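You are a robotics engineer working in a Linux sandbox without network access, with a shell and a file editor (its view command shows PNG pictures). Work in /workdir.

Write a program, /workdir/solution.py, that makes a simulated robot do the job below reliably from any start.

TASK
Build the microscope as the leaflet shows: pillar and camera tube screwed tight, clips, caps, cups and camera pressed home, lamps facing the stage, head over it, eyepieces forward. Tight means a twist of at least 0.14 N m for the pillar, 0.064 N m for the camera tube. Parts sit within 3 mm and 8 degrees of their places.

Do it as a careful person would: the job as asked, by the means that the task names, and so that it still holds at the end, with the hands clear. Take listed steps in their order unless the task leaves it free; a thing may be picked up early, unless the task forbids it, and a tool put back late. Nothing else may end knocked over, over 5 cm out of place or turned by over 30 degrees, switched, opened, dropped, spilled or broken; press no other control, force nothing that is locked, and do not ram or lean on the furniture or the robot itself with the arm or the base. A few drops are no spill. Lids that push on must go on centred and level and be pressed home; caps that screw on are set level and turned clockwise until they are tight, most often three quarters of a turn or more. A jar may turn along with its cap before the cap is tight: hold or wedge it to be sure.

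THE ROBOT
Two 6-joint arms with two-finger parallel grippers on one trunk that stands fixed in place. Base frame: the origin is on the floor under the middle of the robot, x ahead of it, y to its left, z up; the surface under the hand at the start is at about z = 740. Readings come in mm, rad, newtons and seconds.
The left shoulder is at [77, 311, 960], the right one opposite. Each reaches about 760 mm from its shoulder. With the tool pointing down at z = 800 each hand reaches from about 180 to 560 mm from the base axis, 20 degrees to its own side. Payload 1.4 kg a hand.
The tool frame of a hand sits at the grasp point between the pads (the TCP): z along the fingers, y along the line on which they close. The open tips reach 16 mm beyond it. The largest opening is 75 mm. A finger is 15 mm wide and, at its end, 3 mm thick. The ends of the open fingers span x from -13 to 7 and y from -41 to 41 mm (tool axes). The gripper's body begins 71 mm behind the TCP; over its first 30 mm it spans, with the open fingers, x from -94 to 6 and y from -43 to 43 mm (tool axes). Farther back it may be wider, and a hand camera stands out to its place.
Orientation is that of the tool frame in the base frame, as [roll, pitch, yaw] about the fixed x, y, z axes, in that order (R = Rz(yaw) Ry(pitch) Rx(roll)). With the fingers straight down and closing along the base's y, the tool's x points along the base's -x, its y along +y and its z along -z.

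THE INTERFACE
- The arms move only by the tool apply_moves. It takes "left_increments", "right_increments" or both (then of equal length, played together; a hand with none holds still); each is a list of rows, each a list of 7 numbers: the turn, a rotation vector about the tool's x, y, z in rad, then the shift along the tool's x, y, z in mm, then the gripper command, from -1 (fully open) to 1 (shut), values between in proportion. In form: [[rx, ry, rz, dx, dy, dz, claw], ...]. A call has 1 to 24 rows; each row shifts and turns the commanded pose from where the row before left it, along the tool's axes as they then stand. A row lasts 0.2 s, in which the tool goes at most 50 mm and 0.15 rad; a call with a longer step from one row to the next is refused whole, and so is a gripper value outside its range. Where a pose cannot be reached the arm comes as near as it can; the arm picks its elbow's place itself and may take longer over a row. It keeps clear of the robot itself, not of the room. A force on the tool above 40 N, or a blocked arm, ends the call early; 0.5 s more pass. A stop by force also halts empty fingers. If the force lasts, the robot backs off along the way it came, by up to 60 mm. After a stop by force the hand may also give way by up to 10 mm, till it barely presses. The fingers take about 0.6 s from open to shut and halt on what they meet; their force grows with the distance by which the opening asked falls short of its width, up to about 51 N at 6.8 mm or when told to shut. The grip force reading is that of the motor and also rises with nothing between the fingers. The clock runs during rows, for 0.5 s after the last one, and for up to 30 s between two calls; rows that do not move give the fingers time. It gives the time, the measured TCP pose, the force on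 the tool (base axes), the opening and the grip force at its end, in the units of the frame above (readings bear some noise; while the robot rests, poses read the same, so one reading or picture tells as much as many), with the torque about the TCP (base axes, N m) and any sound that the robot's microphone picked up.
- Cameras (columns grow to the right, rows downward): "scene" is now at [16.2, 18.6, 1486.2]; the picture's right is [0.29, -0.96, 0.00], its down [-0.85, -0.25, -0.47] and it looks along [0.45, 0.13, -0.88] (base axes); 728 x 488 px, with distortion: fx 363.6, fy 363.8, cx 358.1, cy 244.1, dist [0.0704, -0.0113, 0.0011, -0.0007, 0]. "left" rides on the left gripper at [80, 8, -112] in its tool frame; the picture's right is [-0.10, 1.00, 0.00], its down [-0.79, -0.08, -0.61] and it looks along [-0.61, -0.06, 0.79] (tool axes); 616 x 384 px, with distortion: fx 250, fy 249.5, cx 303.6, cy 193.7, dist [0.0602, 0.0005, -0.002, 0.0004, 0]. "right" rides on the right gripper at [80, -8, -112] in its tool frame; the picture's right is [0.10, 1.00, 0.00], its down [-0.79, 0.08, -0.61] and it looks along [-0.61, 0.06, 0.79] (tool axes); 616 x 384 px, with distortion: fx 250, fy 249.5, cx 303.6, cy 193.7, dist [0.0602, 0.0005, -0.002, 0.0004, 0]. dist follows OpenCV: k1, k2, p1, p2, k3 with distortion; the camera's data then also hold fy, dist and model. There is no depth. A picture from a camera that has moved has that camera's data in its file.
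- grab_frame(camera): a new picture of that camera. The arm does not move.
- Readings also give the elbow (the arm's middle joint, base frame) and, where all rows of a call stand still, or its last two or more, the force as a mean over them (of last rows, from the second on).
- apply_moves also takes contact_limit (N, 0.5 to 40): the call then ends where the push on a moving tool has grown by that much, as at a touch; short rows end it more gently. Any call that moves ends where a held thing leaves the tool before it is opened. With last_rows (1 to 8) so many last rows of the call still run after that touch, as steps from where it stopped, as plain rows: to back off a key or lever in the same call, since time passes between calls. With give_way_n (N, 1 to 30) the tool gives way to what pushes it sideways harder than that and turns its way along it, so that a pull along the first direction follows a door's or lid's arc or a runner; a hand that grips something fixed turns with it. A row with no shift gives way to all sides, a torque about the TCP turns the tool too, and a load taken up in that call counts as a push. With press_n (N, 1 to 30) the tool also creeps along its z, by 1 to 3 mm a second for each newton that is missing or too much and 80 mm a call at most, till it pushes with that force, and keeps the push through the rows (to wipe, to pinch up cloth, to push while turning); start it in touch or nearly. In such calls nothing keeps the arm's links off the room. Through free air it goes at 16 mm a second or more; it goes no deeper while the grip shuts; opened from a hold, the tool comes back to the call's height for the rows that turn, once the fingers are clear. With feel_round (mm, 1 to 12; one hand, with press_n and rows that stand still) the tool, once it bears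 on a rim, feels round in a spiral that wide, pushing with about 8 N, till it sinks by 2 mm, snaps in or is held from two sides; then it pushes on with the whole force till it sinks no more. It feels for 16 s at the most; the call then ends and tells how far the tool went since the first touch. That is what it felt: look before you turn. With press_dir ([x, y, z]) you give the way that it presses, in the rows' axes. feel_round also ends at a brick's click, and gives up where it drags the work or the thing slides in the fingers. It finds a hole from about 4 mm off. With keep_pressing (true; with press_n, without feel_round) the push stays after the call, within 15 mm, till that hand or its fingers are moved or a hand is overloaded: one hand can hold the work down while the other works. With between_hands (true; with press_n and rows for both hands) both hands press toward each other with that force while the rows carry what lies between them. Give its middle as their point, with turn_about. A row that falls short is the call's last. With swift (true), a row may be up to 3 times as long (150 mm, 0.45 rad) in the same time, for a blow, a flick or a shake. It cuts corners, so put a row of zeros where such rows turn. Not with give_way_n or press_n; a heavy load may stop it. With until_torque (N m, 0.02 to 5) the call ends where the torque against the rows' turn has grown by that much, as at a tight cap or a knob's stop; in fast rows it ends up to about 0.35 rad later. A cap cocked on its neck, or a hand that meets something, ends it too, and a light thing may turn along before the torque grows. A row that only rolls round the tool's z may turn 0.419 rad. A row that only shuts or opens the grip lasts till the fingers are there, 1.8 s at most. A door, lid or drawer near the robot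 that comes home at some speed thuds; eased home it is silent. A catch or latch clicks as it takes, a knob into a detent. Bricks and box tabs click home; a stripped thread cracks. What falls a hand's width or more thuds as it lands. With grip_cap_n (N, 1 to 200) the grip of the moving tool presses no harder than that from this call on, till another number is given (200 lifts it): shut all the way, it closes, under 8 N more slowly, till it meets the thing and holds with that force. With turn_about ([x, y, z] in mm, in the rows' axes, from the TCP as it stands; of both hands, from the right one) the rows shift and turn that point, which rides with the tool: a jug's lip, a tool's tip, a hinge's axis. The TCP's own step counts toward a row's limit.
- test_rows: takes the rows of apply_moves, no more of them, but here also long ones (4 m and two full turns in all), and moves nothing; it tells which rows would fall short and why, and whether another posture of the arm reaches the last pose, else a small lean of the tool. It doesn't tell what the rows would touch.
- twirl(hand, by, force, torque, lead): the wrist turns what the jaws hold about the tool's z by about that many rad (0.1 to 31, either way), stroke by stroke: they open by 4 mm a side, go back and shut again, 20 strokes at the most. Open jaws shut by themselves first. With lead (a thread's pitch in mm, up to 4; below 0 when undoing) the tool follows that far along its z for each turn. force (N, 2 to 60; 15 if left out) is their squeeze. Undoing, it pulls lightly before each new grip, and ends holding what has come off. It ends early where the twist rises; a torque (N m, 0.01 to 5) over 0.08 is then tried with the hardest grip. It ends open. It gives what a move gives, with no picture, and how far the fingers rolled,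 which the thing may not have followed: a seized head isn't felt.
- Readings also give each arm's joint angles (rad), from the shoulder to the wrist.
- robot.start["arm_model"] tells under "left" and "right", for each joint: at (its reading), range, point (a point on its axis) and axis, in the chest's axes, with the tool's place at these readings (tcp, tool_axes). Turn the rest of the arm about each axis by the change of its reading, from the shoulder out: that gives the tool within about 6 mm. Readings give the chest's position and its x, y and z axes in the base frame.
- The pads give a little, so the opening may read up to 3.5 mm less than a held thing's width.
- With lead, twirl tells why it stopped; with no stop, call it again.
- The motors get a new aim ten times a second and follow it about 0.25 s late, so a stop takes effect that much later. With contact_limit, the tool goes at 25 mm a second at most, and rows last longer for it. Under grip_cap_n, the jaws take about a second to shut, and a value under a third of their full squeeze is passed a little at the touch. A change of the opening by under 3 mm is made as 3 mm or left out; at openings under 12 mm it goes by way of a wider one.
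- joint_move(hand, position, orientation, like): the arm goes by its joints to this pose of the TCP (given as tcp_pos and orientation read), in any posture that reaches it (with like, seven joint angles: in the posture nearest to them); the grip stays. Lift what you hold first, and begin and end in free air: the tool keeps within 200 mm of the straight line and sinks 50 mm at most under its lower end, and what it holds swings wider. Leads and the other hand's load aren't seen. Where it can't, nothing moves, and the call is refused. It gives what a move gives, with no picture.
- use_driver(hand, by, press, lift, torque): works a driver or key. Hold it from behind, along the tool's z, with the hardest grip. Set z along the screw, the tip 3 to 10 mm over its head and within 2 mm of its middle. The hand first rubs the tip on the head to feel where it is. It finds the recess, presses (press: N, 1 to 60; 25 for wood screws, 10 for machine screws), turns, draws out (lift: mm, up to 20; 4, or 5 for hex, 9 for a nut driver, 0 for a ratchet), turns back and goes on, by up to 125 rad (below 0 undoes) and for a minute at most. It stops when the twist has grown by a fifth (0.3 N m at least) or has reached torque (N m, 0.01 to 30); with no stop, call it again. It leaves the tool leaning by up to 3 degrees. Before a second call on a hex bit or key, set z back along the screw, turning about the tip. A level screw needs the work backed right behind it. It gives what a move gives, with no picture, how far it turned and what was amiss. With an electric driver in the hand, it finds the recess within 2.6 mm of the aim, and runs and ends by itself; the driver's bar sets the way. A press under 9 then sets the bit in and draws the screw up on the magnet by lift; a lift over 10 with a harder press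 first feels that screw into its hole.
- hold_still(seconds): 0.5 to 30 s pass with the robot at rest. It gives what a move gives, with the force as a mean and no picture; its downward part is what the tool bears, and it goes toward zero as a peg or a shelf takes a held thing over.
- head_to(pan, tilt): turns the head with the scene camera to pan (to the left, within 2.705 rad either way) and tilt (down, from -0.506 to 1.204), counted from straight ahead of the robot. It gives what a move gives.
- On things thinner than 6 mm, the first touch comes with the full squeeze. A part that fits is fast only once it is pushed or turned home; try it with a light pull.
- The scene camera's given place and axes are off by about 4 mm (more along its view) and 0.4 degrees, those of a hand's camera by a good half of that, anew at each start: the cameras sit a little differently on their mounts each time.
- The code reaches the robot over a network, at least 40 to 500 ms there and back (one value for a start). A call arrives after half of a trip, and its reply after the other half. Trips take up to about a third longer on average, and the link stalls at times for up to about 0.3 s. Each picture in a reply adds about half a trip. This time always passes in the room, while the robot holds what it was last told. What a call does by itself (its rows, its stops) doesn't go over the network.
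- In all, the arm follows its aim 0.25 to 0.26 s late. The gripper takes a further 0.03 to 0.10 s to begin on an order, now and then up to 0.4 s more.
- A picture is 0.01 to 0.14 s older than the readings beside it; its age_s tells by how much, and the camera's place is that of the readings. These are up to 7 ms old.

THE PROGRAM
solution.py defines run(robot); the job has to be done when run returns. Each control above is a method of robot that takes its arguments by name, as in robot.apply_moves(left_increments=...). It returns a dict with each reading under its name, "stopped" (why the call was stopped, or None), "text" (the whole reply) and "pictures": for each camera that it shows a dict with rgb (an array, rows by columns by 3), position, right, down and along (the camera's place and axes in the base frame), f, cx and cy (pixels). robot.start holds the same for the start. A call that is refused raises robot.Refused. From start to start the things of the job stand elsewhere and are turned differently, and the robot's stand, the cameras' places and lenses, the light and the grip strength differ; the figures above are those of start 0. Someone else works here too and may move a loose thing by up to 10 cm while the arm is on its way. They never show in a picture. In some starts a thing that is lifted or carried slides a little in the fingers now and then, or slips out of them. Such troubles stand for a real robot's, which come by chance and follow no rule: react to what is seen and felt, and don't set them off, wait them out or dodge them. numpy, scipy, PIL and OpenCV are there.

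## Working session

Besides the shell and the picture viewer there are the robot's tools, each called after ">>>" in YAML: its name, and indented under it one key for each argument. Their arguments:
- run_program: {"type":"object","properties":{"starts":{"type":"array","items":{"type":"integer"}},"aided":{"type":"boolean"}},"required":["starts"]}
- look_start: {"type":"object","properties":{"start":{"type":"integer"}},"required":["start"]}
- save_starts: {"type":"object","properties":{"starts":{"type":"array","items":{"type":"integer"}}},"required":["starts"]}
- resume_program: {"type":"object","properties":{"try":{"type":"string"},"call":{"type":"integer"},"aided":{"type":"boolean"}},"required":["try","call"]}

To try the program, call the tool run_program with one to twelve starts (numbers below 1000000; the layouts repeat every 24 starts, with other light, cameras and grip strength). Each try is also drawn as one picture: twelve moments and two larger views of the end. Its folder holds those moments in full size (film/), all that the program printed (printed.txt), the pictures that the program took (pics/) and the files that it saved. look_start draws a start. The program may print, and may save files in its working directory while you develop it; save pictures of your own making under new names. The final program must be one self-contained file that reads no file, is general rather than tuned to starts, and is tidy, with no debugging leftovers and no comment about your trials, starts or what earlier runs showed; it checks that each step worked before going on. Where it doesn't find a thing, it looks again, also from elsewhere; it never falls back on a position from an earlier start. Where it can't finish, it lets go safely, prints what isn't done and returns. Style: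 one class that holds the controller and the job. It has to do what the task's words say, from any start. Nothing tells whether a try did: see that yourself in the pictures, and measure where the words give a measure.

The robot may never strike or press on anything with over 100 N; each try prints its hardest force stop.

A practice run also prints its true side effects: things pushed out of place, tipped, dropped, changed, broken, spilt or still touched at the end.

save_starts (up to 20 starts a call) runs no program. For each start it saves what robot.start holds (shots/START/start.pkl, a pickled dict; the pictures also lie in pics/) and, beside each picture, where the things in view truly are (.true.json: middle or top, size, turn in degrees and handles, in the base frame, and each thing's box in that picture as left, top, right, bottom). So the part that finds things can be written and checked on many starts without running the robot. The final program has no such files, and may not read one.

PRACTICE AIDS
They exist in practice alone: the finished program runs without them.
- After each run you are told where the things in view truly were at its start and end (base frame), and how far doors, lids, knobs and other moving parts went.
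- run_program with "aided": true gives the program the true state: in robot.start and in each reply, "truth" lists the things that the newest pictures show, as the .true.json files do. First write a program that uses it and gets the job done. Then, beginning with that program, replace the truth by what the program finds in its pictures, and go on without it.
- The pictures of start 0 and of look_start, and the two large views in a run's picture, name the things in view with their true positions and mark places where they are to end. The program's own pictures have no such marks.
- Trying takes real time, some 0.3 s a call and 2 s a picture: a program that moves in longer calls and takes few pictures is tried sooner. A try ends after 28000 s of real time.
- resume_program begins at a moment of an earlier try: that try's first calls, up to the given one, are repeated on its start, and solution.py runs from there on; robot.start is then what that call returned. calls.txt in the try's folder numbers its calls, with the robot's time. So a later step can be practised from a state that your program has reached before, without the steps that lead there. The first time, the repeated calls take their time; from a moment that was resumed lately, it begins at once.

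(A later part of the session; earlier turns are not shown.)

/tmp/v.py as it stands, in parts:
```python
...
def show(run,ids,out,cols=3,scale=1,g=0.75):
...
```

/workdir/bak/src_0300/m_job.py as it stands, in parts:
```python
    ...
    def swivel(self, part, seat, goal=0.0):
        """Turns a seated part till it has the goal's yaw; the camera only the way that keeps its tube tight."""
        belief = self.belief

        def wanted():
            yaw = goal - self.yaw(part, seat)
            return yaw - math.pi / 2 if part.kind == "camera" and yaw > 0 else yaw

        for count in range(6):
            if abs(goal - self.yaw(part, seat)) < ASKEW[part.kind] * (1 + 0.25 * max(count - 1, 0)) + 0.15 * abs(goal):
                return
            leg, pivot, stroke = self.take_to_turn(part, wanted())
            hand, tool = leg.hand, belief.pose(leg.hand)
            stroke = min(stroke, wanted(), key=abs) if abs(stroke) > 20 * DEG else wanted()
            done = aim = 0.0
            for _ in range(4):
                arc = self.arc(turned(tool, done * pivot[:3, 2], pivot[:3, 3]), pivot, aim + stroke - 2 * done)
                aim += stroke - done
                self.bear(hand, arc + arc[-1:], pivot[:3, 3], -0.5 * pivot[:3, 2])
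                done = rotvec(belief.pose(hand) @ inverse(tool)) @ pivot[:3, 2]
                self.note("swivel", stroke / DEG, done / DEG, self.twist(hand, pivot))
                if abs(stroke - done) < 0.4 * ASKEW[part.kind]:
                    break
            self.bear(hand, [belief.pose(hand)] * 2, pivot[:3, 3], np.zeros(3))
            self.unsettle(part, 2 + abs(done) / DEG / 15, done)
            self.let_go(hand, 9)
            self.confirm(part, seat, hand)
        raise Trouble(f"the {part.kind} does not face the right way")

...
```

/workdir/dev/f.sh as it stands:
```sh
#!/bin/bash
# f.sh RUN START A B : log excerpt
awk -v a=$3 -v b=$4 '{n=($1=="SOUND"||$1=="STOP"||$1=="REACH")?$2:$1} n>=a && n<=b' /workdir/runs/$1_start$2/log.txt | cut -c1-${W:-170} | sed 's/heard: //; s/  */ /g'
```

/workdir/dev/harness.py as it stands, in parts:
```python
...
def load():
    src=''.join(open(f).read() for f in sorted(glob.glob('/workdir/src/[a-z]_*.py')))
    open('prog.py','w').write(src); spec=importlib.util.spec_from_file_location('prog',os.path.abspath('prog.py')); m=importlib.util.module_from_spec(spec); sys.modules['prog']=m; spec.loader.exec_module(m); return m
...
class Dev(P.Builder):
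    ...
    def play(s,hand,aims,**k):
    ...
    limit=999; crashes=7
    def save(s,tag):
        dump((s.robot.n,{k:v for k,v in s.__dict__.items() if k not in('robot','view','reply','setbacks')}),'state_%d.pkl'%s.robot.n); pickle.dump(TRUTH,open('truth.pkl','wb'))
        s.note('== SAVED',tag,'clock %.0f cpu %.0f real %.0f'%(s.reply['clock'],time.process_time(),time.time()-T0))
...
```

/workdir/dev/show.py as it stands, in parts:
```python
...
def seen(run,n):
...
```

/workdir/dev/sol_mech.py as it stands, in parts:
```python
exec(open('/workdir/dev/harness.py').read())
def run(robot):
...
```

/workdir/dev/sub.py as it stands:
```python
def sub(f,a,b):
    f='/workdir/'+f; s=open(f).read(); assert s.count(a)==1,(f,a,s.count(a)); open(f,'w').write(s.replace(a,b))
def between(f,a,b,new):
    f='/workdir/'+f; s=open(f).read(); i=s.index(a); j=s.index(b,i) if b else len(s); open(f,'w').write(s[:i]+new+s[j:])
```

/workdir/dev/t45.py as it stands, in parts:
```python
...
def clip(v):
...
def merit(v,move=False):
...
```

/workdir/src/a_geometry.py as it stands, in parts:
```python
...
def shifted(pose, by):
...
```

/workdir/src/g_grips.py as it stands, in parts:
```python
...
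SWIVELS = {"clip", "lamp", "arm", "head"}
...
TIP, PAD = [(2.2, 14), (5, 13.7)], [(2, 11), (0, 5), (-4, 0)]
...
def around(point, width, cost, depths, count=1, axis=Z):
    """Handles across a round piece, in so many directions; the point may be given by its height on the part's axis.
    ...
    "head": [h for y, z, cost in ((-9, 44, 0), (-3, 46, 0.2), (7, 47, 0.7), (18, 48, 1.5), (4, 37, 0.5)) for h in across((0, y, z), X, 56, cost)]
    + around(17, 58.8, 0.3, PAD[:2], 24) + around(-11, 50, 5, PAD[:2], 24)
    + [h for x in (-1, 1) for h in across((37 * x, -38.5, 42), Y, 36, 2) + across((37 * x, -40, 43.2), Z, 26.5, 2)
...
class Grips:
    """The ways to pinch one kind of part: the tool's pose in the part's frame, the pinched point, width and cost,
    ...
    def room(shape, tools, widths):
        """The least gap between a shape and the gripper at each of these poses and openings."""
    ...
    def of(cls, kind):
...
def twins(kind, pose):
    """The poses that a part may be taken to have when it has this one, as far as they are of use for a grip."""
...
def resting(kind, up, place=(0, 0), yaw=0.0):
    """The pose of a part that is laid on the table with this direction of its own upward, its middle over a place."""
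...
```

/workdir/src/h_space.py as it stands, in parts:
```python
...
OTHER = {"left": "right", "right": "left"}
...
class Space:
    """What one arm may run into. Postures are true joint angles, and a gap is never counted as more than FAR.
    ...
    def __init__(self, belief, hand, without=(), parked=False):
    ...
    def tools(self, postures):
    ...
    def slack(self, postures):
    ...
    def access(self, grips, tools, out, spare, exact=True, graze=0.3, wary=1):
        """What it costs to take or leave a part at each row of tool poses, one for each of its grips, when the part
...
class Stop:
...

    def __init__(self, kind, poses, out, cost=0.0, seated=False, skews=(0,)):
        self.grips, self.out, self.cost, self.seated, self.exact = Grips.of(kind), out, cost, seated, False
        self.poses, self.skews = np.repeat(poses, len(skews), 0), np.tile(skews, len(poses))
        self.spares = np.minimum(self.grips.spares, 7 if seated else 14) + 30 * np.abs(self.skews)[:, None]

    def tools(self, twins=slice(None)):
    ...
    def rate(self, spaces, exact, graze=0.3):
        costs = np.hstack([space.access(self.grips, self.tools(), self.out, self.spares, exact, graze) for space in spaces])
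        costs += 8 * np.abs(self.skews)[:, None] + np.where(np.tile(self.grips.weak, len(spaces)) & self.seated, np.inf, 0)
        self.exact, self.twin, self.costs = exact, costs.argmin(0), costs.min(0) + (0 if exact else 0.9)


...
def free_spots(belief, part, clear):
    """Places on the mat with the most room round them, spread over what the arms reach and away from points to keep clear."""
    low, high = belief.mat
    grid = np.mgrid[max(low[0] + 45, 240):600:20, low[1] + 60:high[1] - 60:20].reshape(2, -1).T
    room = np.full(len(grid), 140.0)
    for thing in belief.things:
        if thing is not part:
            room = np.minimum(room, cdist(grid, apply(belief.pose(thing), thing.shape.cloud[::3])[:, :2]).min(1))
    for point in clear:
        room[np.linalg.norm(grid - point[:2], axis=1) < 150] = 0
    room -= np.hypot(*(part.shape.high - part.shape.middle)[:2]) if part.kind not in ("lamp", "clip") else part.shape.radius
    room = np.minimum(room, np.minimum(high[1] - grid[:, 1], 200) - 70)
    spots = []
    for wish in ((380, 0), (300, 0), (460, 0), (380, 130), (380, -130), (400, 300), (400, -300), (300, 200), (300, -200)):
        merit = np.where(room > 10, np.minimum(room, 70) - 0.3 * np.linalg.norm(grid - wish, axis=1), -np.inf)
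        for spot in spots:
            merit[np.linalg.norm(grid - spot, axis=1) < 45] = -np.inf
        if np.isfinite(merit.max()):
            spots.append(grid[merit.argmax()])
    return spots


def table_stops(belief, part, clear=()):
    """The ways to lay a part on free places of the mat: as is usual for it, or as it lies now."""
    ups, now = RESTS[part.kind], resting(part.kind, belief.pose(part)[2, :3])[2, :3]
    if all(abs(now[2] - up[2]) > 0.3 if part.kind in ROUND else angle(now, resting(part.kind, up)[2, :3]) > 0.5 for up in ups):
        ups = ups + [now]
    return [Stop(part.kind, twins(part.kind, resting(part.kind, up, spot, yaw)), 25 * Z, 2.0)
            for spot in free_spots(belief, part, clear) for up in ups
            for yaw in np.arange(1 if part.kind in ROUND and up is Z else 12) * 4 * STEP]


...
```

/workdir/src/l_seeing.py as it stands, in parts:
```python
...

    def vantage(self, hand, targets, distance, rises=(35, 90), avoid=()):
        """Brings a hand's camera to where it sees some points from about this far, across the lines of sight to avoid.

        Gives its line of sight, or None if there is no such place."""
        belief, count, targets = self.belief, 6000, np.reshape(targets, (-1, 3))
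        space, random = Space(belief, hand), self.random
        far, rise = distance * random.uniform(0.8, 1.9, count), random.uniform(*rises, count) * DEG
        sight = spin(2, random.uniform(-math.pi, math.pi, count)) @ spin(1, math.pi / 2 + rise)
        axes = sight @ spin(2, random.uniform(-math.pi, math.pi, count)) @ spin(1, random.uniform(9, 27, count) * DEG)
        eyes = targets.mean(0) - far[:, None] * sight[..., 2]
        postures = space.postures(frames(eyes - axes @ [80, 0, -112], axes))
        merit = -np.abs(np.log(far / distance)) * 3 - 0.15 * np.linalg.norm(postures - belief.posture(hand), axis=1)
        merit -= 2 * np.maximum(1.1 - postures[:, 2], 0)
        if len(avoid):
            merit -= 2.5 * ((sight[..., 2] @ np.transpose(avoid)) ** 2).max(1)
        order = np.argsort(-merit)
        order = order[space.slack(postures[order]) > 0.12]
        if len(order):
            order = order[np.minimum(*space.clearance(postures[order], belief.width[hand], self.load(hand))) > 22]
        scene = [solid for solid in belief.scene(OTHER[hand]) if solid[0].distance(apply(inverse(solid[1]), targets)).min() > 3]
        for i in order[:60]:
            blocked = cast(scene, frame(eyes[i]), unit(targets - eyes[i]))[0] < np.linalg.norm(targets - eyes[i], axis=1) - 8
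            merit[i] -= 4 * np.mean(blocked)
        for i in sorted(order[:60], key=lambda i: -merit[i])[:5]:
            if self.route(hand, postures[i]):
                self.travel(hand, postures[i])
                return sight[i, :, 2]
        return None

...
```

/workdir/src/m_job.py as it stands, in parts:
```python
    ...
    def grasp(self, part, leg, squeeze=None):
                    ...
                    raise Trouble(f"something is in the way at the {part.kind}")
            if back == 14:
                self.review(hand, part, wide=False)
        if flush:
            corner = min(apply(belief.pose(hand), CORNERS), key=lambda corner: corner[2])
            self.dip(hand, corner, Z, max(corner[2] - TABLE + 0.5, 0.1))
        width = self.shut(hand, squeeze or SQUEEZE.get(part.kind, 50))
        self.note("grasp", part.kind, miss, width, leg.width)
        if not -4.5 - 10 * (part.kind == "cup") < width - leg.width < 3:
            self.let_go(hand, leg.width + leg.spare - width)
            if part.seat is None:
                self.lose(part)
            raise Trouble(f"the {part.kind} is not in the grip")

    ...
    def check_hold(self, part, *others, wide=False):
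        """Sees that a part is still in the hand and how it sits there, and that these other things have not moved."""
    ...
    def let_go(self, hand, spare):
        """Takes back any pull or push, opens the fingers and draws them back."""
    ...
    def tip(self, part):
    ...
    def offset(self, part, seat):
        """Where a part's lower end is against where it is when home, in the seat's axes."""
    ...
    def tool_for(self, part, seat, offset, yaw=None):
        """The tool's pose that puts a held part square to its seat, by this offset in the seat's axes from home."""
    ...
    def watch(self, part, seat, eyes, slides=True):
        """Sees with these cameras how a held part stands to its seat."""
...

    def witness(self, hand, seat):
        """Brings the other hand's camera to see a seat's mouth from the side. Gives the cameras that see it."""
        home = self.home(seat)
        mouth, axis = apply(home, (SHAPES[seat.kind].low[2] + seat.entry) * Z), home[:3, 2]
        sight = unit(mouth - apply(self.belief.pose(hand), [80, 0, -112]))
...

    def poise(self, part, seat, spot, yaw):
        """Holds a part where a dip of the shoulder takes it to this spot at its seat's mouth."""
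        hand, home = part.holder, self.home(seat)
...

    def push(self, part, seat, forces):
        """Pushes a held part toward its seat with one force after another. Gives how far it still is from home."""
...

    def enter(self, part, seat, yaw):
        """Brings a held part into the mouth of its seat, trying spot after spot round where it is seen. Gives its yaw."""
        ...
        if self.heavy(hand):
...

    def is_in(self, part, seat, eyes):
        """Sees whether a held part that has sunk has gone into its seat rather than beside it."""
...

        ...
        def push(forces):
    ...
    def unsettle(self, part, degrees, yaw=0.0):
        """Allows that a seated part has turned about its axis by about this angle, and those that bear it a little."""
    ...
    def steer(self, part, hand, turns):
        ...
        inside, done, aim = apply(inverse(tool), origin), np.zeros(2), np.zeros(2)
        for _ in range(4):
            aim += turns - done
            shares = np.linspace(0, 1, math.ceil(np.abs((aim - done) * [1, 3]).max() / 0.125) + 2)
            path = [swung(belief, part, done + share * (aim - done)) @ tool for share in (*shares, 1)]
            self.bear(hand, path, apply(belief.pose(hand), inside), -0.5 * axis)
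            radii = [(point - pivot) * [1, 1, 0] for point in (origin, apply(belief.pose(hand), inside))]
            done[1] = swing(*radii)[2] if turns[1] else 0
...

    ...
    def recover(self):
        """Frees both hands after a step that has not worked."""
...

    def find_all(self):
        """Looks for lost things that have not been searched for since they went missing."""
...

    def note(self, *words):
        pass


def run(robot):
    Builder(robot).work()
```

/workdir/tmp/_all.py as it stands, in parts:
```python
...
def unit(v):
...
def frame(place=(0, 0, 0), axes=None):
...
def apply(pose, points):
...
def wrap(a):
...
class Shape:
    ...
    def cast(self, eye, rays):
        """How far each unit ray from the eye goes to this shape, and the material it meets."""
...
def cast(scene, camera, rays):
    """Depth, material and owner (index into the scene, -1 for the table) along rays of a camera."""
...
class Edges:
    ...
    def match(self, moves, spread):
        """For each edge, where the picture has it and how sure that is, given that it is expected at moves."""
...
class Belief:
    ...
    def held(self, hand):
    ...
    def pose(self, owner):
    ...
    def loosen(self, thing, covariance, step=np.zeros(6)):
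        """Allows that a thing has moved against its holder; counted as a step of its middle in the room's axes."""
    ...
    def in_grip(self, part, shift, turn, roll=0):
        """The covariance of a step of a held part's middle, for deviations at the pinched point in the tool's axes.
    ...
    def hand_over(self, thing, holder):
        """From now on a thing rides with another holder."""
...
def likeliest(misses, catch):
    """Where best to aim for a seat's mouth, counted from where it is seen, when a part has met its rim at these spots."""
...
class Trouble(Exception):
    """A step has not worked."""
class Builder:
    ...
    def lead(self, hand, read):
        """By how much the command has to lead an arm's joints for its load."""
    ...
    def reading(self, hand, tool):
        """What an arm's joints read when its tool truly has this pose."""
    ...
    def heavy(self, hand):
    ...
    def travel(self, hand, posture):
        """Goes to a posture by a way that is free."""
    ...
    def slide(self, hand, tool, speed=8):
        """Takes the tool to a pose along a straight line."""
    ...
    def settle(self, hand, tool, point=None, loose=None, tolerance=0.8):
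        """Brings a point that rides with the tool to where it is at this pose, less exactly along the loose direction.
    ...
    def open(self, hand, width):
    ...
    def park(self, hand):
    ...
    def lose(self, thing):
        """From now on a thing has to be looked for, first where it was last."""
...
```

```bash
cd /workdir/dev; ./f.sh 038 137 0 700 | grep -v "review scene\|nudged\|swivel\|SAVED\|push\|dipped" | sed -n 14,100p | cut -c1-150
```

```text
45 find eyepiece 1.15 1.28 True True
45 find cup 1.15 1.25 True True
45 find cup 1.15 1.21 True False
45 find cap 1.15 1.34 True False
45 find lamp 1.15 1.10 False False
45 find lamp 1.15 1.10 False False
45 find clip 1.15 1.24 True True
45 find clip 1.15 1.01 False False
45 find lamp 0.95 1.11 True False
45 find lamp 0.95 1.00 True False
45 find clip 0.95 1.05 True False
79 find cup 1.15 1.24 True True
79 find cap 1.15 1.43 True True
79 find lamp 1.15 1.23 True True
79 find lamp 1.15 0.96 False False
79 find clip 1.15 1.26 True True
79 find clip 1.15 1.22 True True
79 find lamp 0.95 0.96 True False
79 SEARCHED (cup[-51. 291. -0.]) MB 271
79 plan plate 1.63 ((left 37.49))
83 review left (0.50) ~[-1.4 2. -0.1] t1/0 y-87.0 z756.0
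85 review left (0.54) ~[-1.4 2.1 -0.1] t1/0 y-87.0 z756.0
92 grasp plate [-0.0 -0.4 -0.4|0.2 0.3 -0.1] 58.80 60.00
94 review left (0.77) ~[-1.4 2.3 -0.1] t1/0 y-87.0 z780.0
94 held 0.77 58.80
98 review left (0.86 0.82) ~[-0.1 0.6 -0.5] t0/0 y171.0 z778.0
98 held 0.86 58.80
103 watch (0.72 0.81) (0.82 0.78) [-0.2 -1.9 7.4] ~[ 0.1 0.2 -0.8] t0/0 y170.0 z769.0
105 poised [0. 0.] [0.2 0.2 0.1|0.2 0.4 -0.2]
111 watch (0.73 0.78) (0.83 0.84) [2. 3.8 4.9] ~[-0.2 0.1 -0.3] t1/1 y170.0 z766.0
120 poised [0. 0.] [0.8 -0.2 0.8|0.1 0.0 -0.1]
126 watch (0.70 0.78) (0.82 0.83) [1.7 3.3 5.1] ~[ 0.2 -0.7 -0.1] t1/1 y170.0 z766.0
130 watch (0.71 0.78) (0.74 0.83) [1.6 3.5 5.4] ~[ 0.4 -0.5 0.2] t1/1 y170.0 z766.0
132 poised [0. 0.] [0.5 0.1 1.1|0.2 -0.1 -0.0]
138 watch (0.75 0.77) (0.83 0.83) [1.2 2.7 5.2] ~[-0.3 -0.2 -0. ] t0/1 y170.0 z766.0
143 confirm plate 0.86 [0.5 1. 1.3] tilt 5.92 yaw 0.00 ~[0. 0. 0.] t0/0 y-90.0 z760.0
143 stamp left 0.00
147 review left (0.86) ~[-0.8 0.3 -1.9] t5/4 y170.0 z764.0
164 MOVED small tray 0.34 0.47 [2.0 3.0 1.0|-0.3 -0.2 0.2]
164 confirm plate 0.85 [-0.1 -0.1 0.2] tilt 2.59 yaw 0.00 ~[0. 0. 0.] t0/0 y-90.0 z760.0
167 bedded [-0.4 0. 1.2] 5.73 ~[-2.1 1.6 -1. ] t6/3 y171.0 z763.0
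167 stamp left 0.00
169 review left (0.86) ~[-1.9 1.3 -0.9] t6/3 y171.0 z763.0
185 confirm plate 0.87 [ 0.3 -0.7 -0.1] tilt 0.61 yaw 0.00 ~[0. 0. 0.] t0/0 y-90.0 z760.0
188 bedded [ 0.3 -0.9 -0. ] 0.90 ~[-0.9 0.8 -0.3] t1/0 y172.0 z761.0
188 == DONE plate 
188 plan clip 11.10 ((left 2.45) (left 59.99))
192 review left (0.58) ~[-1.3 0.2 -0.7] t92/90 y49.0 z745.0
196 review left (0.59) ~[-1.4 0.1 -0.7] t92/90 y49.0 z745.0
207 grasp clip [0.4 0.1 -0.7|0.2 -0.2 -0.1] 9.30 10.80
209 review left (0.55) ~[-0.5 -0.4 -2. ] t91/89 y-134.0 z773.0
209 held 0.55 9.30
214 review left (0.71) ~[-1.7 1.6 -2. ] t86/88 y-43.0 z767.0
214 held 0.71 9.30
220 down [0.5 -1.2 2.0|-0.7 0.0 0.1]
223 review left (0.64) ~[-2.1 1.1 -0.6] t88/90 y177.0 z745.0
223 plan clip 5.63 ((left 59.99))
227 review left (0.78) ~[-2.2 0.9 -0.4] t90/90 y177.0 z745.0
229 review left (0.80) ~[-2.4 0.7 -0.4] t91/90 y177.0 z745.0
243 grasp clip [-1.9 -0.3 -1.9|-0.1 0.0 0.0] 9.30 10.80
245 MOVED clip 0.13 0.66 [-0.7 -8.5 0.9|-5.0 2.8 0.1]
245 review left (0.81) ~[-2.2 -0.4 -0.5] t95/92 y41.0 z770.0
245 held 0.81 9.30
249 review left (None 0.81) ~[0.5 1.7 0.1] t0/4 y-150.0 z785.0
249 held None 9.30
251 watch (0.80) (0.83) [ 2.5 -0.3 15.3] ~[-0.1 2. -0.9] t1/4 y-150.0 z781.0
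261 poised [0. 0.] [-0.1 0.1 -0.3|0.1 0.1 0.1]
265 watch (0.68) (0.73) [-0.3 -0.4 3.4] ~[ 0.4 1.7 -0.9] t0/4 y-150.0 z769.0
269 confirm clip 0.76 [ 0.1 -0.2 0.9] tilt 1.63 yaw -60.02 ~[0. 0. 0.] t0/0 y-90.0 z760.0
272 blade 22.93 23.40 -58.00 2.02 ~[-0.3 0.6 -0.7] t2/0 y-148.0 z766.0
272 confirm clip 0.53 [ 0.1 -0.2 0.9] tilt 0.89 yaw -56.95
272 stroke clip left [56.9 0. ] 1.00 15.67 [-0. 0. 9.5]
276 review left (0.41) ~[-1.3 0.1 -0.7] t1/0 y-148.0 z766.0
278 review left (0.27) ~[-1.3 0.1 -0.7] t1/0 y-148.0 z766.0
287 grasp clip [-0.1 0.1 -0.2|-0.2 0.5 0.1] 9.60 10.80
290 blade 9.77 12.20 2.00 2.09 ~[-0.9 0.2 -0.5] t1/2 y-89.0 z766.0
291 leaned 3 [-0.6 0.2 -0.2|0.0 0.1 0.0] [-0.4 1.3 3. ]
292 leaned 6.00 [-0.5 0.4 -0.4|0.1 0.0 0.0] [ 0.6 -0.5 7.8]
293 leaned 9.00 [0.9 0.0 0.8|0.0 -0.2 0.0] [ 0.3 0.6 10.1]
294 leaned 12.00 [-0.2 0.3 0.0|0.1 0.0 0.0] [-0.4 1. 9.8]
 SOUND 295 snap snap
295 leaned 15.00 [-0.4 -0.6 -0.8|0.1 0.0 -0.1] [-1. 1.1 8.3]
296 leaned 4 [-0.4 -1.1 -1.4|0.1 0.2 -0.1] [-3.6 0.7 1.1]
299 blade 10.13 12.21 2.00 1.17 ~[-0.6 -0.2 -0.3] t0/0 y-89.0 z765.0
299 confirm clip 0.69 [-0. 0. -0.] tilt 0.52 yaw 0.52
299 == DONE clip 
299 plan clip inf ()
```

```bash
cd /workdir/dev; ./f.sh 038 137 299 900 | grep -v "review scene\|nudged\|swivel\|SAVED\|push\|dipped\|leaned" | head -70 | cut -c1-150; grep -l "grasp tube .* 4[0-9]\.[0-9]* 30" ../runs/03[568]*/log.txt
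```

```text
299 blade 10.13 12.21 2.00 1.17 ~[-0.6 -0.2 -0.3] t0/0 y-89.0 z765.0
299 confirm clip 0.69 [-0. 0. -0.] tilt 0.52 yaw 0.52
299 == DONE clip 
299 plan clip inf ()
299 room sleeve 1
304 review left (0.85) ~[-0.1 2.4 -0.5] t1/0 y-96.0 z775.0
306 review left (0.85) ~[-0.2 2.4 -0.4] t0/0 y-96.0 z775.0
312 grasp sleeve [-0.2 -0.2 -0.3|-0.3 0.6 -0.1] 30.60 32.00
314 review left (0.86) ~[ 0.3 2.3 -0.1] t1/1 y-96.0 z795.0
314 held 0.86 30.60
318 review left (0.86) ~[-2.7 -1.7 0.3] t0/0 y148.0 z797.0
318 held 0.86 30.60
324 down [0.5 -0.9 0.5|-0.3 -0.0 0.1]
327 review left (0.84) ~[-1.7 -2.9 -0. ] t1/0 y148.0 z775.0
327 plan clip 21.02 ((left 45.05) (left 59.99))
333 review left (0.44) ~[ 0.8 3.4 -1.3] t91/90 y17.0 z745.0
335 review left (0.39) ~[ 0.8 3.4 -1.3] t91/90 y17.0 z745.0
344 grasp clip [-1.0 0.3 -1.4|0.0 -0.1 0.1] 15.00 10.80
346 TROUBLE the clip is not in the grip
349 SEARCH False (clip)
360 find clip 1.15 1.31 True True
368 find clip 1.15 1.41 True True
368 SEARCHED () MB 379
368 plan clip 20.54 ((left 37.49))
372 review left (0.28) ~[ 0.2 3.2 -0.7] t90/90 y18.0 z745.0
376 review left (0.27) ~[ 0.2 3.2 -0.7] t90/90 y18.0 z745.0
376 TROUBLE the clip has been moved
379 SEARCH False (clip)
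392 find clip 1.15 1.28 True True
399 find clip 1.15 1.38 True True
399 SEARCHED () MB 379
399 plan clip 21.58 ((left 37.48))
403 review left (0.35) ~[ 0.6 3.2 -0.7] t90/90 y18.0 z745.0
407 review left (0.19) ~[ 0.6 3.2 -0.6] t90/90 y18.0 z745.0
407 TROUBLE the clip has been moved
411 SEARCH False (clip)
424 find clip 1.15 1.32 True True
432 find clip 1.15 1.39 True True
432 SEARCHED () MB 379
432 plan clip 29.36 ((left 45.05) (left 59.97))
436 review left (0.59) ~[ 0.2 2.9 -0.7] t91/90 y18.0 z745.0
439 review left (0.38) ~[ 0.2 2.9 -0.7] t91/90 y18.0 z745.0
459 grasp clip [-0.1 0.4 1.6|0.4 0.5 0.4] 9.30 10.80
461 review left (0.24) ~[-3.6 -4.9 -2.3] t88/90 y162.0 z769.0
461 held 0.24 9.30
466 review left (0.70) ~[-2.5 5.1 1. ] t92/92 y25.0 z769.0
466 held 0.70 9.30
472 down [0.9 -2.6 2.7|-0.8 -0.3 -0.2]
475 review left (0.74) ~[-1.9 1.1 -0.5] t91/90 y-177.0 z745.0
475 plan clip 8.15 ((left 59.96))
481 review left (0.79) ~[-2. 0.1 -0.6] t94/90 y-177.0 z745.0
486 review left (0.82) ~[-2. -0.1 -0.7] t94/90 y-177.0 z745.0
496 grasp clip [0.4 0.4 -0.9|0.2 -0.0 -0.1] 9.30 10.80
498 MOVED clip 0.10 0.74 [-0.5 -4.7 -0.9|-1.0 -3.8 -1.4]
498 review left (0.81) ~[-3.1 -0.9 -2.8] t96/90 y-13.0 z770.0
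498 held 0.81 9.30
502 review left (None 0.85) ~[1.2 1.3 0.4] t0/7 y-157.0 z786.0
502 held None 9.30
507 watch (None 0.66) (0.85 0.83) [ 0.9 0. 15.4] ~[1.4 2. 0.1] t3/7 y-157.0 z780.0
509 poised [0. 0.] [0.2 0.4 0.2|0.2 0.1 -0.1]
520 watch (0.71 0.60) (0.85 0.82) [ 0.8 2.9 12.8] ~[1.4 2.3 0.3] t1/3 y-155.0 z777.0
525 poised [0. 0.] [-0.1 -0.1 -1.0|-0.2 -0.1 -0.2]
535 watch (0.68 0.58) (0.85 0.82) [-0.9 2.1 10.5] ~[1.3 1.8 0.1] t0/3 y-155.0 z775.0
541 poised [0. 0.] [-0.1 -0.1 -0.1|-0.2 0.1 0.1]
552 watch (0.78 0.66) (0.85 0.83) [ 0.6 2.1 11.2] ~[ 0.9 1.6 -0.2] t1/2 y-157.0 z776.0
564 poised [ 0. -0.2] [0.3 0.1 0.4|0.2 0.0 0.5]
574 watch (0.79 0.58) (0.82 0.82) [ 1.5 1. 10.9] ~[0.8 1.6 0.5] t0/3 y-158.0 z775.0
575 poised [-0.2 -0.5] [0.5 0.0 0.9|-0.1 -0.2 0.3]
580 watch (0.73 0.58) (0.71 0.80) [ 0.8 -1.8 1. ] ~[ 1.1 0.4 -0.4] t1/3 y-158.0 z766.0
587 confirm clip 0.74 [ 0.2 -0.2 0.4] tilt 1.89 yaw -75.96 ~[0. 0. 0.] t0/0 y-90.0 z760.0
../runs/035_start4/log.txt
```

```bash
cd /workdir/dev; grep -B3 -A3 "grasp clip .* 1[12]\.[0-9]* 10.8" ../runs/03[568]*/log.txt | grep "grasp\|stroke\|plan\|held\|TROUBLE" | cut -c9-150; grep -n "lamp" ../runs/038_start133/log.txt | grep "plan\|TROUBLE\|DONE\|FAILED" | cut -d: -f2- | cut -c1-120
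```

```text
036_start0/log.txt:1896 grasp clip [-0.2 -0.6 -0.9|-0.8 0.2 -0.5] 11.50 10.80
036_start1/log.txt:1509 grasp clip [0.9 -0.5 1.8|-0.6 1.0 -1.3] 11.50 10.80
038_start124/log.txt:303 grasp clip [-0.7 0.1 0.3|0.1 0.3 -0.3] 11.10 10.80
038_start124/log.txt-305 held 0.63 11.10
038_start128/log.txt:703 grasp clip [-0.8 -1.1 -3.7|-0.2 0.3 0.1] 12.60 10.80
038_start128/log.txt-705 held 0.18 12.60
038_start139/log.txt:385 grasp clip [0.3 0.1 -0.1|0.1 -0.0 0.2] 12.30 10.80
510 plan lamp 4.88 ((left 59.97))
541 plan lamp 5.85 ((left 59.97))
694 TROUBLE the lamp does not go in
708 plan lamp 2.78 ((left 37.46))
```

```bash
cd /workdir/dev; ./f.sh 038 124 153 175; awk '$1>=160 && $1<=170' ../runs/038_start124/joints.txt | sed 's/  */ /g'
```

```text
153 watch (0.69 0.85) (0.73 0.81) [-1.3 2.4 4.4] ~[-0.7 -1.5 -0.8] t1/1 y-173.0 z766.0
158 confirm plate 0.86 [-0.2 1.1 1.2] tilt 4.45 yaw 0.00 ~[0. 0. 0.] t0/0 y-176.0 z760.0
158 stamp left 45.00
162 review left (0.86) ~[-1.7 -0.3 -0.8] t5/4 y-173.0 z763.0
166 nudged (-0.59 0.32)
 STOP 169 stopped in row 4 (left hand): the force on the tool passed its limit at 40 N (the readings are from after the stop); the commanded pose is now the measured on
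169 TROUBLE the left arm stopped: stopped in row 4 (left hand): the force on the tool passed its limit at 40 N (the readings are from after the stop); the commanded pose 
174 stamp left 45.00
161 l lag [ 4. 15. -6. -12. 4. 5.] fr [ 4. 17. 10. 10. 6. 7.] tcp [657.2 47.6 795.3] w 0.0 f [-5.1 2.5 1. ]
163 l lag [ 2. 15. -1. -13. 6. 3.] fr [ 4. 17. 10. 10. 6. 7.] tcp [657.1 47.8 784.4] w 0.0 f [-3.3 1. 1.1]
164 l lag [ 2. -23. -10. 10. 1. 1.] fr [ 4. 17. 10. 10. 6. 7.] tcp [655.4 47.7 785.6] w 0.0 f [ 2.6 -1. -2.2]
165 l lag [ -8. 10. 0. 1. -14. -10.] fr [ 4. 18. 10. 10. 6. 7.] tcp [661.7 7. 788.6] w 0.0 f [-6.9 3.7 1.6]
166 l lag [ 12. -0. 15. 62. -12. 11.] fr [ 5. 16. 9. 8. 9. 7.] tcp [664.8 17.9 778.5] w 0.0 f [ 5.1 -4.6 -0.8]
167 l lag [ -5. -22. -16. 15. 4. -6.] fr [ 4. 18. 10. 10. 6. 7.] tcp [658.6 18.2 782. ] w 0.0 f [-0.7 0.2 -2.2]
168 l lag [ 3. 20. -20. 12. 4. 10.] fr [ 4. 18. 10. 10. 6. 7.] tcp [696.8 48.9 788.3] w 0.0 f [-4.3 1.5 0. ]
169 l lag [ 1. -0. -0. -1. -2. -1.] fr [ 4. 18. 10. 10. 6. 7.] tcp [699.2 49. 783.5] w 0.0 f [-2. 0.4 0.9]
170 l lag [-1. -0. -2. 1. -2. -1.] fr [ 4. 18. 10. 10. 6. 7.] tcp [698.6 48.2 782.8] w 8.1 f [ 2.6 -2.2 -0.6]
```

```bash
cd /workdir/dev; ./f.sh 038 133 541 720 | grep -v "review scene\|SAVED" | cut -c1-150 | head -70
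```

```text
541 review left (0.74) ~[-2.7 -0.9 -0.3] t90/90 y149.0 z748.0
541 plan lamp 5.85 ((left 59.97))
546 review left (0.74) ~[-2.6 -1.1 -0.6] t89/90 y149.0 z748.0
548 review left (0.74) ~[-2.6 -1. -0.8] t89/90 y149.0 z748.0
551 grasp lamp [0.3 0.9 -0.0|-0.2 -0.2 -0.0] 4.40 4.80
553 review left (0.75) ~[-1.6 -0.2 -1.5] t91/91 y140.0 z772.0
553 held 0.75 4.40
557 review left (0.75 0.71) ~[-1.6 1.6 -0.4] t0/2 y61.0 z816.0
557 held 0.75 4.40
559 watch (0.79) (0.82) [ 0.2 -1.4 16.8] ~[-0.8 1.6 -1. ] t0/2 y61.0 z806.0
560 poised [0. 0.] [0.3 -0.6 0.9|-0.1 0.1 -0.2]
564 dipped 11 [ 2.8 1.9 10. ]
565 push 3 [ 3.3 2.6 10. ] [ 1.5 -2.1 3. ]
566 push 1 [2.6 2.7 9.6] [ 2.6 -2.7 -1.2]
575 poised [0. 0.] [-1.1 0.7 -2.1|0.3 0.4 0.3]
579 dipped 11 [ 3.2 0.4 10.4]
580 push 3 [3.9 1.4 9.8] [ 5.5 -7.1 2.1]
581 push 1 [4.2 1.1 9.7] [ 4.4 -5.4 -0.5]
584 watch (0.79) (0.82) [ 1.9 -4.3 14.9] ~[-1.2 1.8 -0.8] t2/2 y60.0 z804.0
597 poised [-0.3 0. ] [-0.1 -0.2 -0.6|-0.1 -0.1 -0.1]
601 dipped 11 [ 2. 1.8 10.5]
602 push 3 [1.2 1.5 9.6] [-1.5 0.7 5.6]
603 push 1 [2.7 1.1 9.7] [-1. -0.1 -0.8]
616 poised [-0.3 0. ] [-0.2 0.2 -0.9|0.1 -0.1 0.3]
620 dipped 11 [2.9 0.6 9.6]
621 push 3 [ 3.5 0.8 10.5] [ 2.7 -3.1 1.9]
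622 push 1 [ 3.4 0.7 10.4] [-0.4 0. -0.1]
624 watch (0.79) (0.81) [ 1.8 -4.3 14.7] ~[-1. 1.7 -1.1] t2/2 y61.0 z804.0
637 poised [-0.6 0.3] [0.7 -0.5 2.2|0.1 0.0 0.0]
641 dipped 11 [3.1 1.5 9.9]
642 push 3 [4. 2.3 9.7] [ 4.1 -5.1 1.8]
643 push 1 [ 4. 1.6 10.7] [ 6.2 -6.9 -1.6]
648 poised [-0.6 0.3] [0.7 -0.7 1.5|-0.1 -0.3 0.0]
652 dipped 11 [3.6 2.4 9.6]
653 push 3 [3.6 2.7 9.8] [ 3.7 -4.5 3.1]
654 push 1 [3.7 2.6 9.5] [-0.6 0.5 1.2]
656 watch (0.78) (0.67) [ 1.4 -5. 18.3] ~[-1.3 1.9 -1.6] t2/1 y61.0 z808.0
658 poised [-0.3 0.3] [-0.2 0.2 0.1|-0.2 0.3 0.1]
662 dipped 11 [ 2.8 1.5 10.1]
663 push 3 [ 4.4 2.3 10.3] [ 4.4 -5.4 2.4]
664 push 1 [ 4.1 1.9 10.4] [-1.8 0.4 -0.3]
672 poised [-0.3 0.3] [0.3 -0.0 0.1|-0.2 -0.2 0.2]
676 dipped 11 [3.4 2.2 9.8]
677 push 3 [ 3.5 2.8 10.1] [ 1.3 -1.1 2.8]
678 push 1 [ 4.8 2.8 10. ] [-1.3 1.4 1.2]
680 watch (0.78) (0.73) [ 2.9 -2.9 15.6] ~[-0.3 1.9 -0.4] t2/1 y61.0 z804.0
685 poised [-0.6 0.6] [-1.0 0.2 -1.9|0.2 0.3 0.0]
689 dipped 11 [2.3 1.5 8.9]
690 push 3 [2.5 2.2 9. ] [-5.4 6.9 4.3]
691 push 1 [3.8 1.1 9.1] [-1. -1.3 -0.5]
694 TROUBLE the lamp does not go in
700 review left (0.74) ~[ 0. -1. -2.6] t90/91 y102.0 z772.0
700 held 0.74 4.40
703 down [-1.9 0.3 -0.8|-0.1 0.4 0.2]
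706 review left (0.74) ~[-2.8 -0.7 -0.5] t89/90 y121.0 z748.0
708 plan lamp 2.78 ((left 37.46))
713 review left (0.78) ~[-2.4 -0.4 -0.7] t89/90 y121.0 z748.0
715 review left (0.70) ~[-2.1 -0.2 -0.9] t89/90 y121.0 z748.0
720 == TIME UP
```

```bash
cd /workdir/dev; cp -r ../src ../bak/src_0640; python - <<'EOF'
from sub import *
sub('src/m_job.py','''        if not -4.5 - 10 * (part.kind == "cup") < width - leg.width < 3:''','''        if not -4.5 - 10 * (part.kind == "cup") < width - leg.width < max(0.05 * leg.width - 0.4, 0.1):''')
sub('src/g_grips.py','around(17, 58.8, 0.3, PAD[:2], 24)','around(17, 61.5, 1.5, PAD[:2], 24)')
between('src/m_job.py','    def enter(self, part, seat, yaw):','    def is_in(self','''    def show(self, clip, seat, yaw):
        """Holds a clip well over its seat and sees from the side how it sits in the grip: its bright metal is lost against the deck."""
        belief, hand, space = self.belief, clip.holder, Space(self.belief, clip.holder)
        postures = space.postures(np.array([self.tool_for(clip, seat, (seat.entry + height) * Z, yaw) for height in (55, 40, 25)]))
        self.travel(hand, postures[np.minimum(space.slack(postures), 0.05).argmax()])
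        self.check_hold(clip, seat.parent)
        pin = [self.tip(clip) + up * Z + 3 * side for up in (0, 4, 8) for side in (X, Y, -X, -Y)]
        if self.vantage(OTHER[hand], pin, 130, (8, 50), [Z, *self.sights(hand, pin[0], Z)], dark=True) is not None:
            belief.loosen(clip, belief.in_grip(clip, (1, 0.1, 1), (0.3, 6, 0.3), 4))
            self.watch(clip, seat, [OTHER[hand], hand])
            self.park(OTHER[hand])

    def hover(self, part, seat, yaw):
        """Brings a held part to just over its seat. Gives the cameras that see it there."""
        hand = part.holder
        if part.kind == "clip":
            self.show(part, seat, yaw)
        self.go(hand, self.tool_for(part, seat, (seat.entry + 14 + 14 * self.heavy(hand)) * Z, yaw))
        if part.kind != "clip":
            self.check_hold(part, seat.parent)
        eyes = self.witness(hand, seat)
        if self.heavy(hand):
            self.watch(part, seat, eyes)
            self.settle(hand, self.tool_for(part, seat, (seat.entry + 17) * Z, yaw), tolerance=3)
        self.slide(hand, self.tool_for(part, seat, (seat.entry + 7) * Z, yaw), 4)
        return eyes

    def enter(self, part, seat, yaw):
        """Brings a held part into the mouth of its seat, trying spot after spot round where it is seen. Gives its yaw."""
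        hand, axis, misses = part.holder, self.home(seat)[:3, 2], np.zeros((0, 2))
        self.tried, swings = self.tool_for(part, seat, 0 * Z, yaw), seat.on not in ("base", "pillar")
        eyes, self.snapped = self.hover(part, seat, yaw), False
        for count in range(9):
            if count == 4 and part.kind == "clip":
                self.park(OTHER[hand])
                eyes, misses = self.hover(part, seat, yaw), misses[:1]
            before = self.offset(part, seat)
            self.watch(part, seat, eyes if count % 2 == 0 else eyes[:swings], slides=part.kind != "clip")
            if part.kind in SWIVELS and abs(wrap(self.yaw(part, seat) - yaw)) > 12 * DEG:
                yaw = self.yaw(part, seat)
            misses += (self.offset(part, seat) - before)[:2] * (not swings)
            spot = likeliest(misses, seat.catch)
            self.poise(part, seat, spot, yaw)
            self.dip(hand, self.tip(part), axis, self.offset(part, seat)[2] - seat.entry + min(seat.free, 2.8))
            landed = self.offset(part, seat)[:2]
            self.note("dipped", seat.entry, self.offset(part, seat))
            if seat.drop:
                self.watch(part, seat, eyes, slides=False)
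                if count > 1 or np.linalg.norm(self.offset(part, seat)[:2]) < 0.8:
                    return yaw
            else:
                misses = np.vstack([misses, np.linspace(landed, spot, 1 + int(np.linalg.norm(landed - spot) / (1.5 * seat.catch)))])
                if self.push(part, seat, [1, 2, 3, 3]) < seat.entry - 0.55 * seat.free and self.is_in(part, seat, eyes):
                    return yaw
                self.push(part, seat, [1, 0])
            self.dip(hand, self.tip(part), axis, self.offset(part, seat)[2] - seat.entry - 3)
            self.unsettle(seat.parent, 1.0)
        raise Trouble(f"the {part.kind} does not go in")

''')
between('src/m_job.py','    def witness(self, hand, seat):','    def poise(self','''    def sights(self, hand, point, axis):
        """The line of sight of a hand's camera to a point, and that line laid square to an axis."""
        sight = unit(point - apply(self.belief.pose(hand), [80, 0, -112]))
        return [sight, unit(sight - sight @ axis * axis)]

    def witness(self, hand, seat):
        """Brings the other hand's camera to see a seat's mouth from the side. Gives the cameras that see it."""
        home = self.home(seat)
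        mouth, axis = apply(home, (SHAPES[seat.kind].low[2] + seat.entry) * Z), home[:3, 2]
        avoid = [axis, *self.sights(hand, mouth, axis)[:1 + (seat.kind in ("clip", "lamp"))]]
        targets = [mouth + up * axis + 6 * side for up in (1, 8, 16) for side in (X, Y, -X, -Y)]
        return [hand] if self.vantage(OTHER[hand], targets, 160, (15, 50), avoid) is None else [hand, OTHER[hand]]

''')
sub('src/l_seeing.py','''rises=(35, 90), avoid=()):
        """Brings a hand's camera to where it sees some points from about this far, across the lines of sight to avoid.
''','''rises=(35, 90), avoid=(), dark=False):
        """Brings a hand's camera to where it sees some points from about this far, across the lines of sight to avoid,
        and if need be against something dark.
''')
sub('src/l_seeing.py','''            blocked = cast(scene, frame(eyes[i]), unit(targets - eyes[i]))[0] < np.linalg.norm(targets - eyes[i], axis=1) - 8
            merit[i] -= 4 * np.mean(blocked)
''','''            depths, materials, _ = cast(scene, frame(eyes[i]), unit(targets - eyes[i]))
            blocked = depths < np.linalg.norm(targets - eyes[i], axis=1) - 8
            merit[i] -= 4 * np.mean(blocked | dark & np.isin(materials, (WHITE, METAL, CREAM, NOTHING)))
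''')
sub('src/h_space.py','''        costs = np.hstack([space.access(self.grips, self.tools(), self.out, self.spares, exact, graze) for space in spaces])''',
'''        costs = np.hstack([space.access(self.grips, self.tools(), self.out, self.spares, exact, graze, self.wary) for space in spaces])''')
sub('src/h_space.py','''    def __init__(self, kind, poses, out, cost=0.0, seated=False, skews=(0,)):
        self.grips, self.out, self.cost, self.seated, self.exact = Grips.of(kind), out, cost, seated, False''','''    def __init__(self, kind, poses, out, cost=0.0, seated=False, skews=(0,), wary=1):
        self.grips, self.out, self.cost, self.seated, self.wary, self.exact = Grips.of(kind), out, cost, seated, wary, False''')
sub('src/h_space.py','''twins(part.kind, resting(part.kind, up, spot, yaw)), 25 * Z, 2.0)''','''twins(part.kind, resting(part.kind, up, spot, yaw)), 25 * Z, 1.5, wary=3)''')
sub('src/h_space.py','''    for point in clear:
        room[np.linalg.norm(grid - point[:2], axis=1) < 150] = 0
''','''    for point in clear:
        room[np.linalg.norm(grid - point[:2], axis=1) < 150] = 0
    if part.holder is None:
        room[np.linalg.norm(grid - apply(part.pose, part.shape.middle)[:2], axis=1) < 35] = 0
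''')
EOF
python t82.py 2>&1 | cut -c1-170 | grep -v "^grip\|^inf\|^[0-9]\.[0-9]\{5\}"; cat mock.py | head -50
```

```text
160 14.2 [231. 582. 745.] [[-0.0, 0.06, 1.0], [0.05, -1.0, 0.06], [1.0, 0.05, -0.0]] 14.8s
     left [ -0. -13.   3.] 1.0 goal [462. 298. 745.] [[0.02, -0.5, -0.87], [-0.04, 0.87, -0.5], [1.0, 0.04, -0.0]] tilt 35 cost 1.7
     left [-0.  0. 13.] 10.8 goal [476. 154. 762.] [[0.27, -0.96, 0.0], [0.96, 0.27, -0.0], [0.0, 0.0, 1.0]] tilt 45 cost 1.8
160 12.1 [422. 397. 745.] [[-0.01, 0.56, 0.83], [0.06, -0.83, 0.56], [1.0, 0.06, -0.03]] 11.9s
     left [0. 0. 9.] 10.8 goal [291. 205. 745.] [[0.04, -1.0, -0.0], [-0.0, -0.0, -1.0], [1.0, 0.04, 0.0]] tilt 23 cost 0.9
     left [ 0. -0. 17.] 10.8 goal [476. 154. 762.] [[-0.97, 0.25, 0.0], [-0.25, -0.97, -0.0], [0.0, -0.0, 1.0]] tilt 60 cost 0.7
201 14.3 [231. 582. 745.] [[-0.0, 0.06, 1.0], [0.05, -1.0, 0.06], [1.0, 0.05, -0.0]] 14.4s
     left [  0. -13.   3.] 1.0 goal [462. 298. 745.] [[0.02, -0.5, -0.87], [-0.04, 0.87, -0.5], [1.0, 0.04, -0.0]] tilt 35 cost 1.7
     left [-0.  0. 13.] 10.8 goal [476. 154. 762.] [[0.27, -0.96, 0.0], [0.96, 0.27, -0.0], [0.0, 0.0, 1.0]] tilt 45 cost 1.9
201 11.2 [286. 207. 745.] [[0.04, -1.0, 0.02], [0.0, -0.02, -1.0], [1.0, 0.04, -0.0]] 10.1s
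     left [-0. -0. 12.] 10.8 goal [232. -64. 745.] [[0.04, -0.87, 0.5], [0.02, -0.5, -0.87], [1.0, 0.04, -0.0]] tilt 2 cost 0.5
     right [ 0.  0. 17.] 10.8 goal [476. 154. 762.] [[-0.97, 0.25, 0.0], [-0.25, -0.97, -0.0], [0.0, -0.0, 1.0]] tilt 60 cost 0.8
230 14.2 [231. 582. 746.] [[-0.0, 0.06, 1.0], [0.05, -1.0, 0.06], [1.0, 0.05, -0.0]] 15.2s
     left [  0. -13.   3.] 1.0 goal [462. 298. 745.] [[0.02, -0.5, -0.87], [-0.04, 0.87, -0.5], [1.0, 0.04, -0.0]] tilt 35 cost 1.6
     left [-0.  0. 13.] 10.8 goal [476. 154. 762.] [[0.27, -0.96, 0.0], [0.96, 0.27, -0.0], [0.0, 0.0, 1.0]] tilt 45 cost 1.9
230 11.1 [287. 207. 745.] [[0.06, -0.99, -0.09], [0.0, 0.09, -1.0], [1.0, 0.06, 0.01]] 10.0s
     left [ 0. -0. 12.] 10.8 goal [232. -64. 745.] [[0.04, -0.87, 0.5], [0.02, -0.5, -0.87], [1.0, 0.04, 0.0]] tilt 2 cost 0.4
     right [ 0.  0. 17.] 10.8 goal [476. 154. 762.] [[-0.97, 0.25, 0.0], [-0.25, -0.97, -0.0], [0.0, -0.0, 1.0]] tilt 60 cost 0.8
"mock.py RUN state: runs the job from a saved state in a perfect kinematic world (smoke test of code paths)"
from show import *
import traceback
run=rundir(sys.argv[1]); n,d=undump(f'{run}/state_{sys.argv[2]}.pkl')
start=pickle.load(open('/workdir/shots/0/start.pkl','rb'))
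class Mock:
    class Refused(Exception): pass
    def __init__(s,reads): s.start=dict(start); s.q=dict(reads); s.w={h:75. for h in SIDE}; s.n=0; s.start=s.reply()
    def reply(s):
        r=dict(start); r.update(stopped=None,text=''); s.n+=1
        for h in SIDE:
            q=s.q[h]*np.where([1,0,0,0,1,1],-SIDE[h],1); T=forward(h,s.q[h])
            r[h+'_joint angles']=[q[0],q[1],0,q[2],q[3],q[4]+math.pi/2,q[5]]; r[h+'_tcp_pos']=T[:3,3]; r[h+'_orientation']=Rotation.from_matrix(T[:3,:3]).as_euler('xyz'); r[h+'_width']=s.w[h]
            r[h+'_wrist_torque']=np.zeros(3); r[h+'_wrist_force']=np.zeros(3)
        return r
    def apply_moves(s,**k):
        for h in SIDE:
            if h+'_increments' in k:
                T=b.aim[h]
                for row in k[h+'_increments']: T=T@frame(row[3:6],rot(np.array(row[:3])))
                q=backward(h,T); lag=q-b.lead(h,q)-b.belief.push[h]*(1/STIFFNESS+b.belief.errors[b.belief.span(h,FLEX)])-s.q[h]; f=b.friction(h,q); s.q[h]=s.q[h]+lag-np.clip(lag,-f,f)
                s.w[h]=(1-row[6])*37.5 if row[6]<1 else (s.want if 'grip_cap_n' in k else s.w[h])
        return s.reply()
    def joint_move(s,**k): return s.reply()
    def grab_frame(s,camera):
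        p=dict(start['pictures'][camera])
        if camera in SIDE:
            C=forward(camera,s.q[camera])@inverse(tool_pose(start,camera))@Picture(p).read; p.update(position=C[:3,3],right=C[:3,0],down=C[:3,1],along=C[:3,2])
        return {'pictures':{camera:p}}
Belief.observe=lambda s,name,pic,thing,least=0,extra=None: 0.8 if extra is None else (0.8,50,np.zeros(6))
class M(Builder):
    def note(s,*w):
        if w[0] in os.environ.get('SAY','TROUBLE,TROUBLE in recovery,plan,stroke,inspected,bedded,room').split(','): print(s.robot.n,*w,flush=True)
    def spy(s,*a): return ''
    spy_on=spy
    def survey(s): pass
    def push(s,*a): super().push(*a); return 0
    def is_in(s,*a): super().is_in(*a); return True
    def twist(s,*a): return -1
    def grasp(s,part,leg,squeeze=None): s.robot.want=leg.width-1; return super().grasp(part,leg,squeeze)
    def press(s,seat,push): push(np.array([3.,3])); s.snapped=seat.fast=True
b=M(Mock(d['belief'].read)); b.__dict__.update({k:v for k,v in d.items() if k in('belief','steps','gripped')}); b.take(b.robot.start); b.aim={h:forward(h,b.belief.read[h]) for h in SIDE}
for st in b.steps:
    for seat in st: seat.flaw='x'
if len(sys.argv)>3: exec(sys.argv[3])
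t0=time.time(); b.work(); print('calls',b.robot.n,'cpu',time.time()-t0)
```

```bash
cd /workdir/dev; python - <<'EOF'
from sub import *
sub('src/m_job.py','''    def find_all(self):''','''    def abandon(self, hand):
        """Lowers a part for which no place is found till it touches something, and lets it go there."""
        belief, part = self.belief, self.belief.held(hand)
        height = apply(belief.pose(part), part.shape.cloud)[:, 2].min() - TABLE
        path = [self.reading(hand, shifted(belief.pose(hand), -down * Z)) for down in np.linspace(0, height, 24)]
        with contextlib.suppress(*self.setbacks):
            self.play(hand, [read + self.lead(hand, read) for read in path], contact_limit=10)
        belief.hand_over(part, None)
        with contextlib.suppress(*self.setbacks):
            self.let_go(hand, 10)
        self.lose(part)

    def find_all(self):''')
sub('src/m_job.py','''        for _ in range(4):
            try:
                return self.recover()
            except self.setbacks as setback:
                self.note("TROUBLE in recovery", setback)
''','''        for count in range(6):
            for hand in filter(self.belief.held, SIDE) if count == 4 else ():
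                self.abandon(hand)
            with contextlib.suppress(*self.setbacks):
                return self.recover()
''')
sub('dev/harness.py','''    def save(s,tag):''','''    def recover(s):
        try: super().recover()
        except s.setbacks as e: s.note('TROUBLE in recovery',e); raise
    def abandon(s,h): s.note('TROUBLE ABANDON',h); super().abandon(h)
    def save(s,tag):''')
EOF
grep -n "TRACE" ../src/*.py; grep -n "self.note(" ../src/*.py | grep -v "^[^ ]* *self.note(.*)$"; head -22 ../src/a_geometry.py
cat > build.py <<'EOF'
"build.py: writes /workdir/dev/final.py, the tidy program"
import glob,re,ast
src=''.join(open(f).read() for f in sorted(glob.glob('/workdir/src/[a-z]_*.py')))
src=src.replace('    def note(self, *words):\n        pass\n\n','')
src=''.join(l for l in src.splitlines(True) if not re.match(r'\s*(views and )?self\.note\(',l) and 'TRACE' not in l)
src=re.sub(r'\n{4,}','\n\n\n',src).rstrip()+'\n'
src=src.replace('\n\ndef run(robot)','\n\n\ndef run(robot)').replace('\n\n\n\ndef run','\n\n\ndef run')
open('/workdir/dev/final.py','w').write(src); tree=ast.parse(src)
for f in ast.walk(tree):
    if isinstance(f,ast.FunctionDef):
        names=[n for n in ast.walk(f) if isinstance(n,ast.Name)]
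        un={n.id for n in names if isinstance(n.ctx,ast.Store)}|{a.arg for a in f.args.args}
        un-={n.id for n in names if isinstance(n.ctx,ast.Load)}|{'_','self'}
        if un: print('unused in',f.name,un)
words=re.findall(r'\w+',src)
for f in ast.walk(tree):
    n=f.name if isinstance(f,(ast.FunctionDef,ast.ClassDef)) else f.id if isinstance(f,ast.Name) and f.id.isupper() else f.attr if isinstance(f,ast.Attribute) and isinstance(f.ctx,ast.Store) else None
    if n and words.count(n)<2 and n not in('run','__init__'): print('unused',n)
print(len(src.splitlines()),'lines; longest',max(map(len,src.splitlines())), 'spy' in src, 'note' in src)
EOF
python build.py
```

```text
../src/i_finder.py:305:        TRACE.append((thing.kind, fill, share, counted, free, share + 0.5 * fill, belief.pose(thing)))
../src/i_finder.py:372:TRACE = []
../src/m_job.py:146:        views and self.note("watch", shares, seen, self.offset(part, seat), self.spy_on(part))
import contextlib
import functools
import itertools
import math
import re
from types import SimpleNamespace

import cv2
import numpy as np
from scipy.ndimage import map_coordinates, maximum_filter, minimum_filter, uniform_filter1d
from scipy.sparse.csgraph import dijkstra
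from scipy.spatial import ConvexHull
from scipy.spatial.distance import cdist
from scipy.spatial.transform import Rotation

X, Y, Z = np.eye(3)
DEG = math.pi / 180


# ---------------------------------------------------------------- rigid motions (mm, rad)

def unit(v):
unused in sweep {'merit'}
unused in check_hold {'share'}
unused in watch {'shares'}
unused in take_to_turn {'share'}
unused templates
3129 lines; longest 154 False False
```

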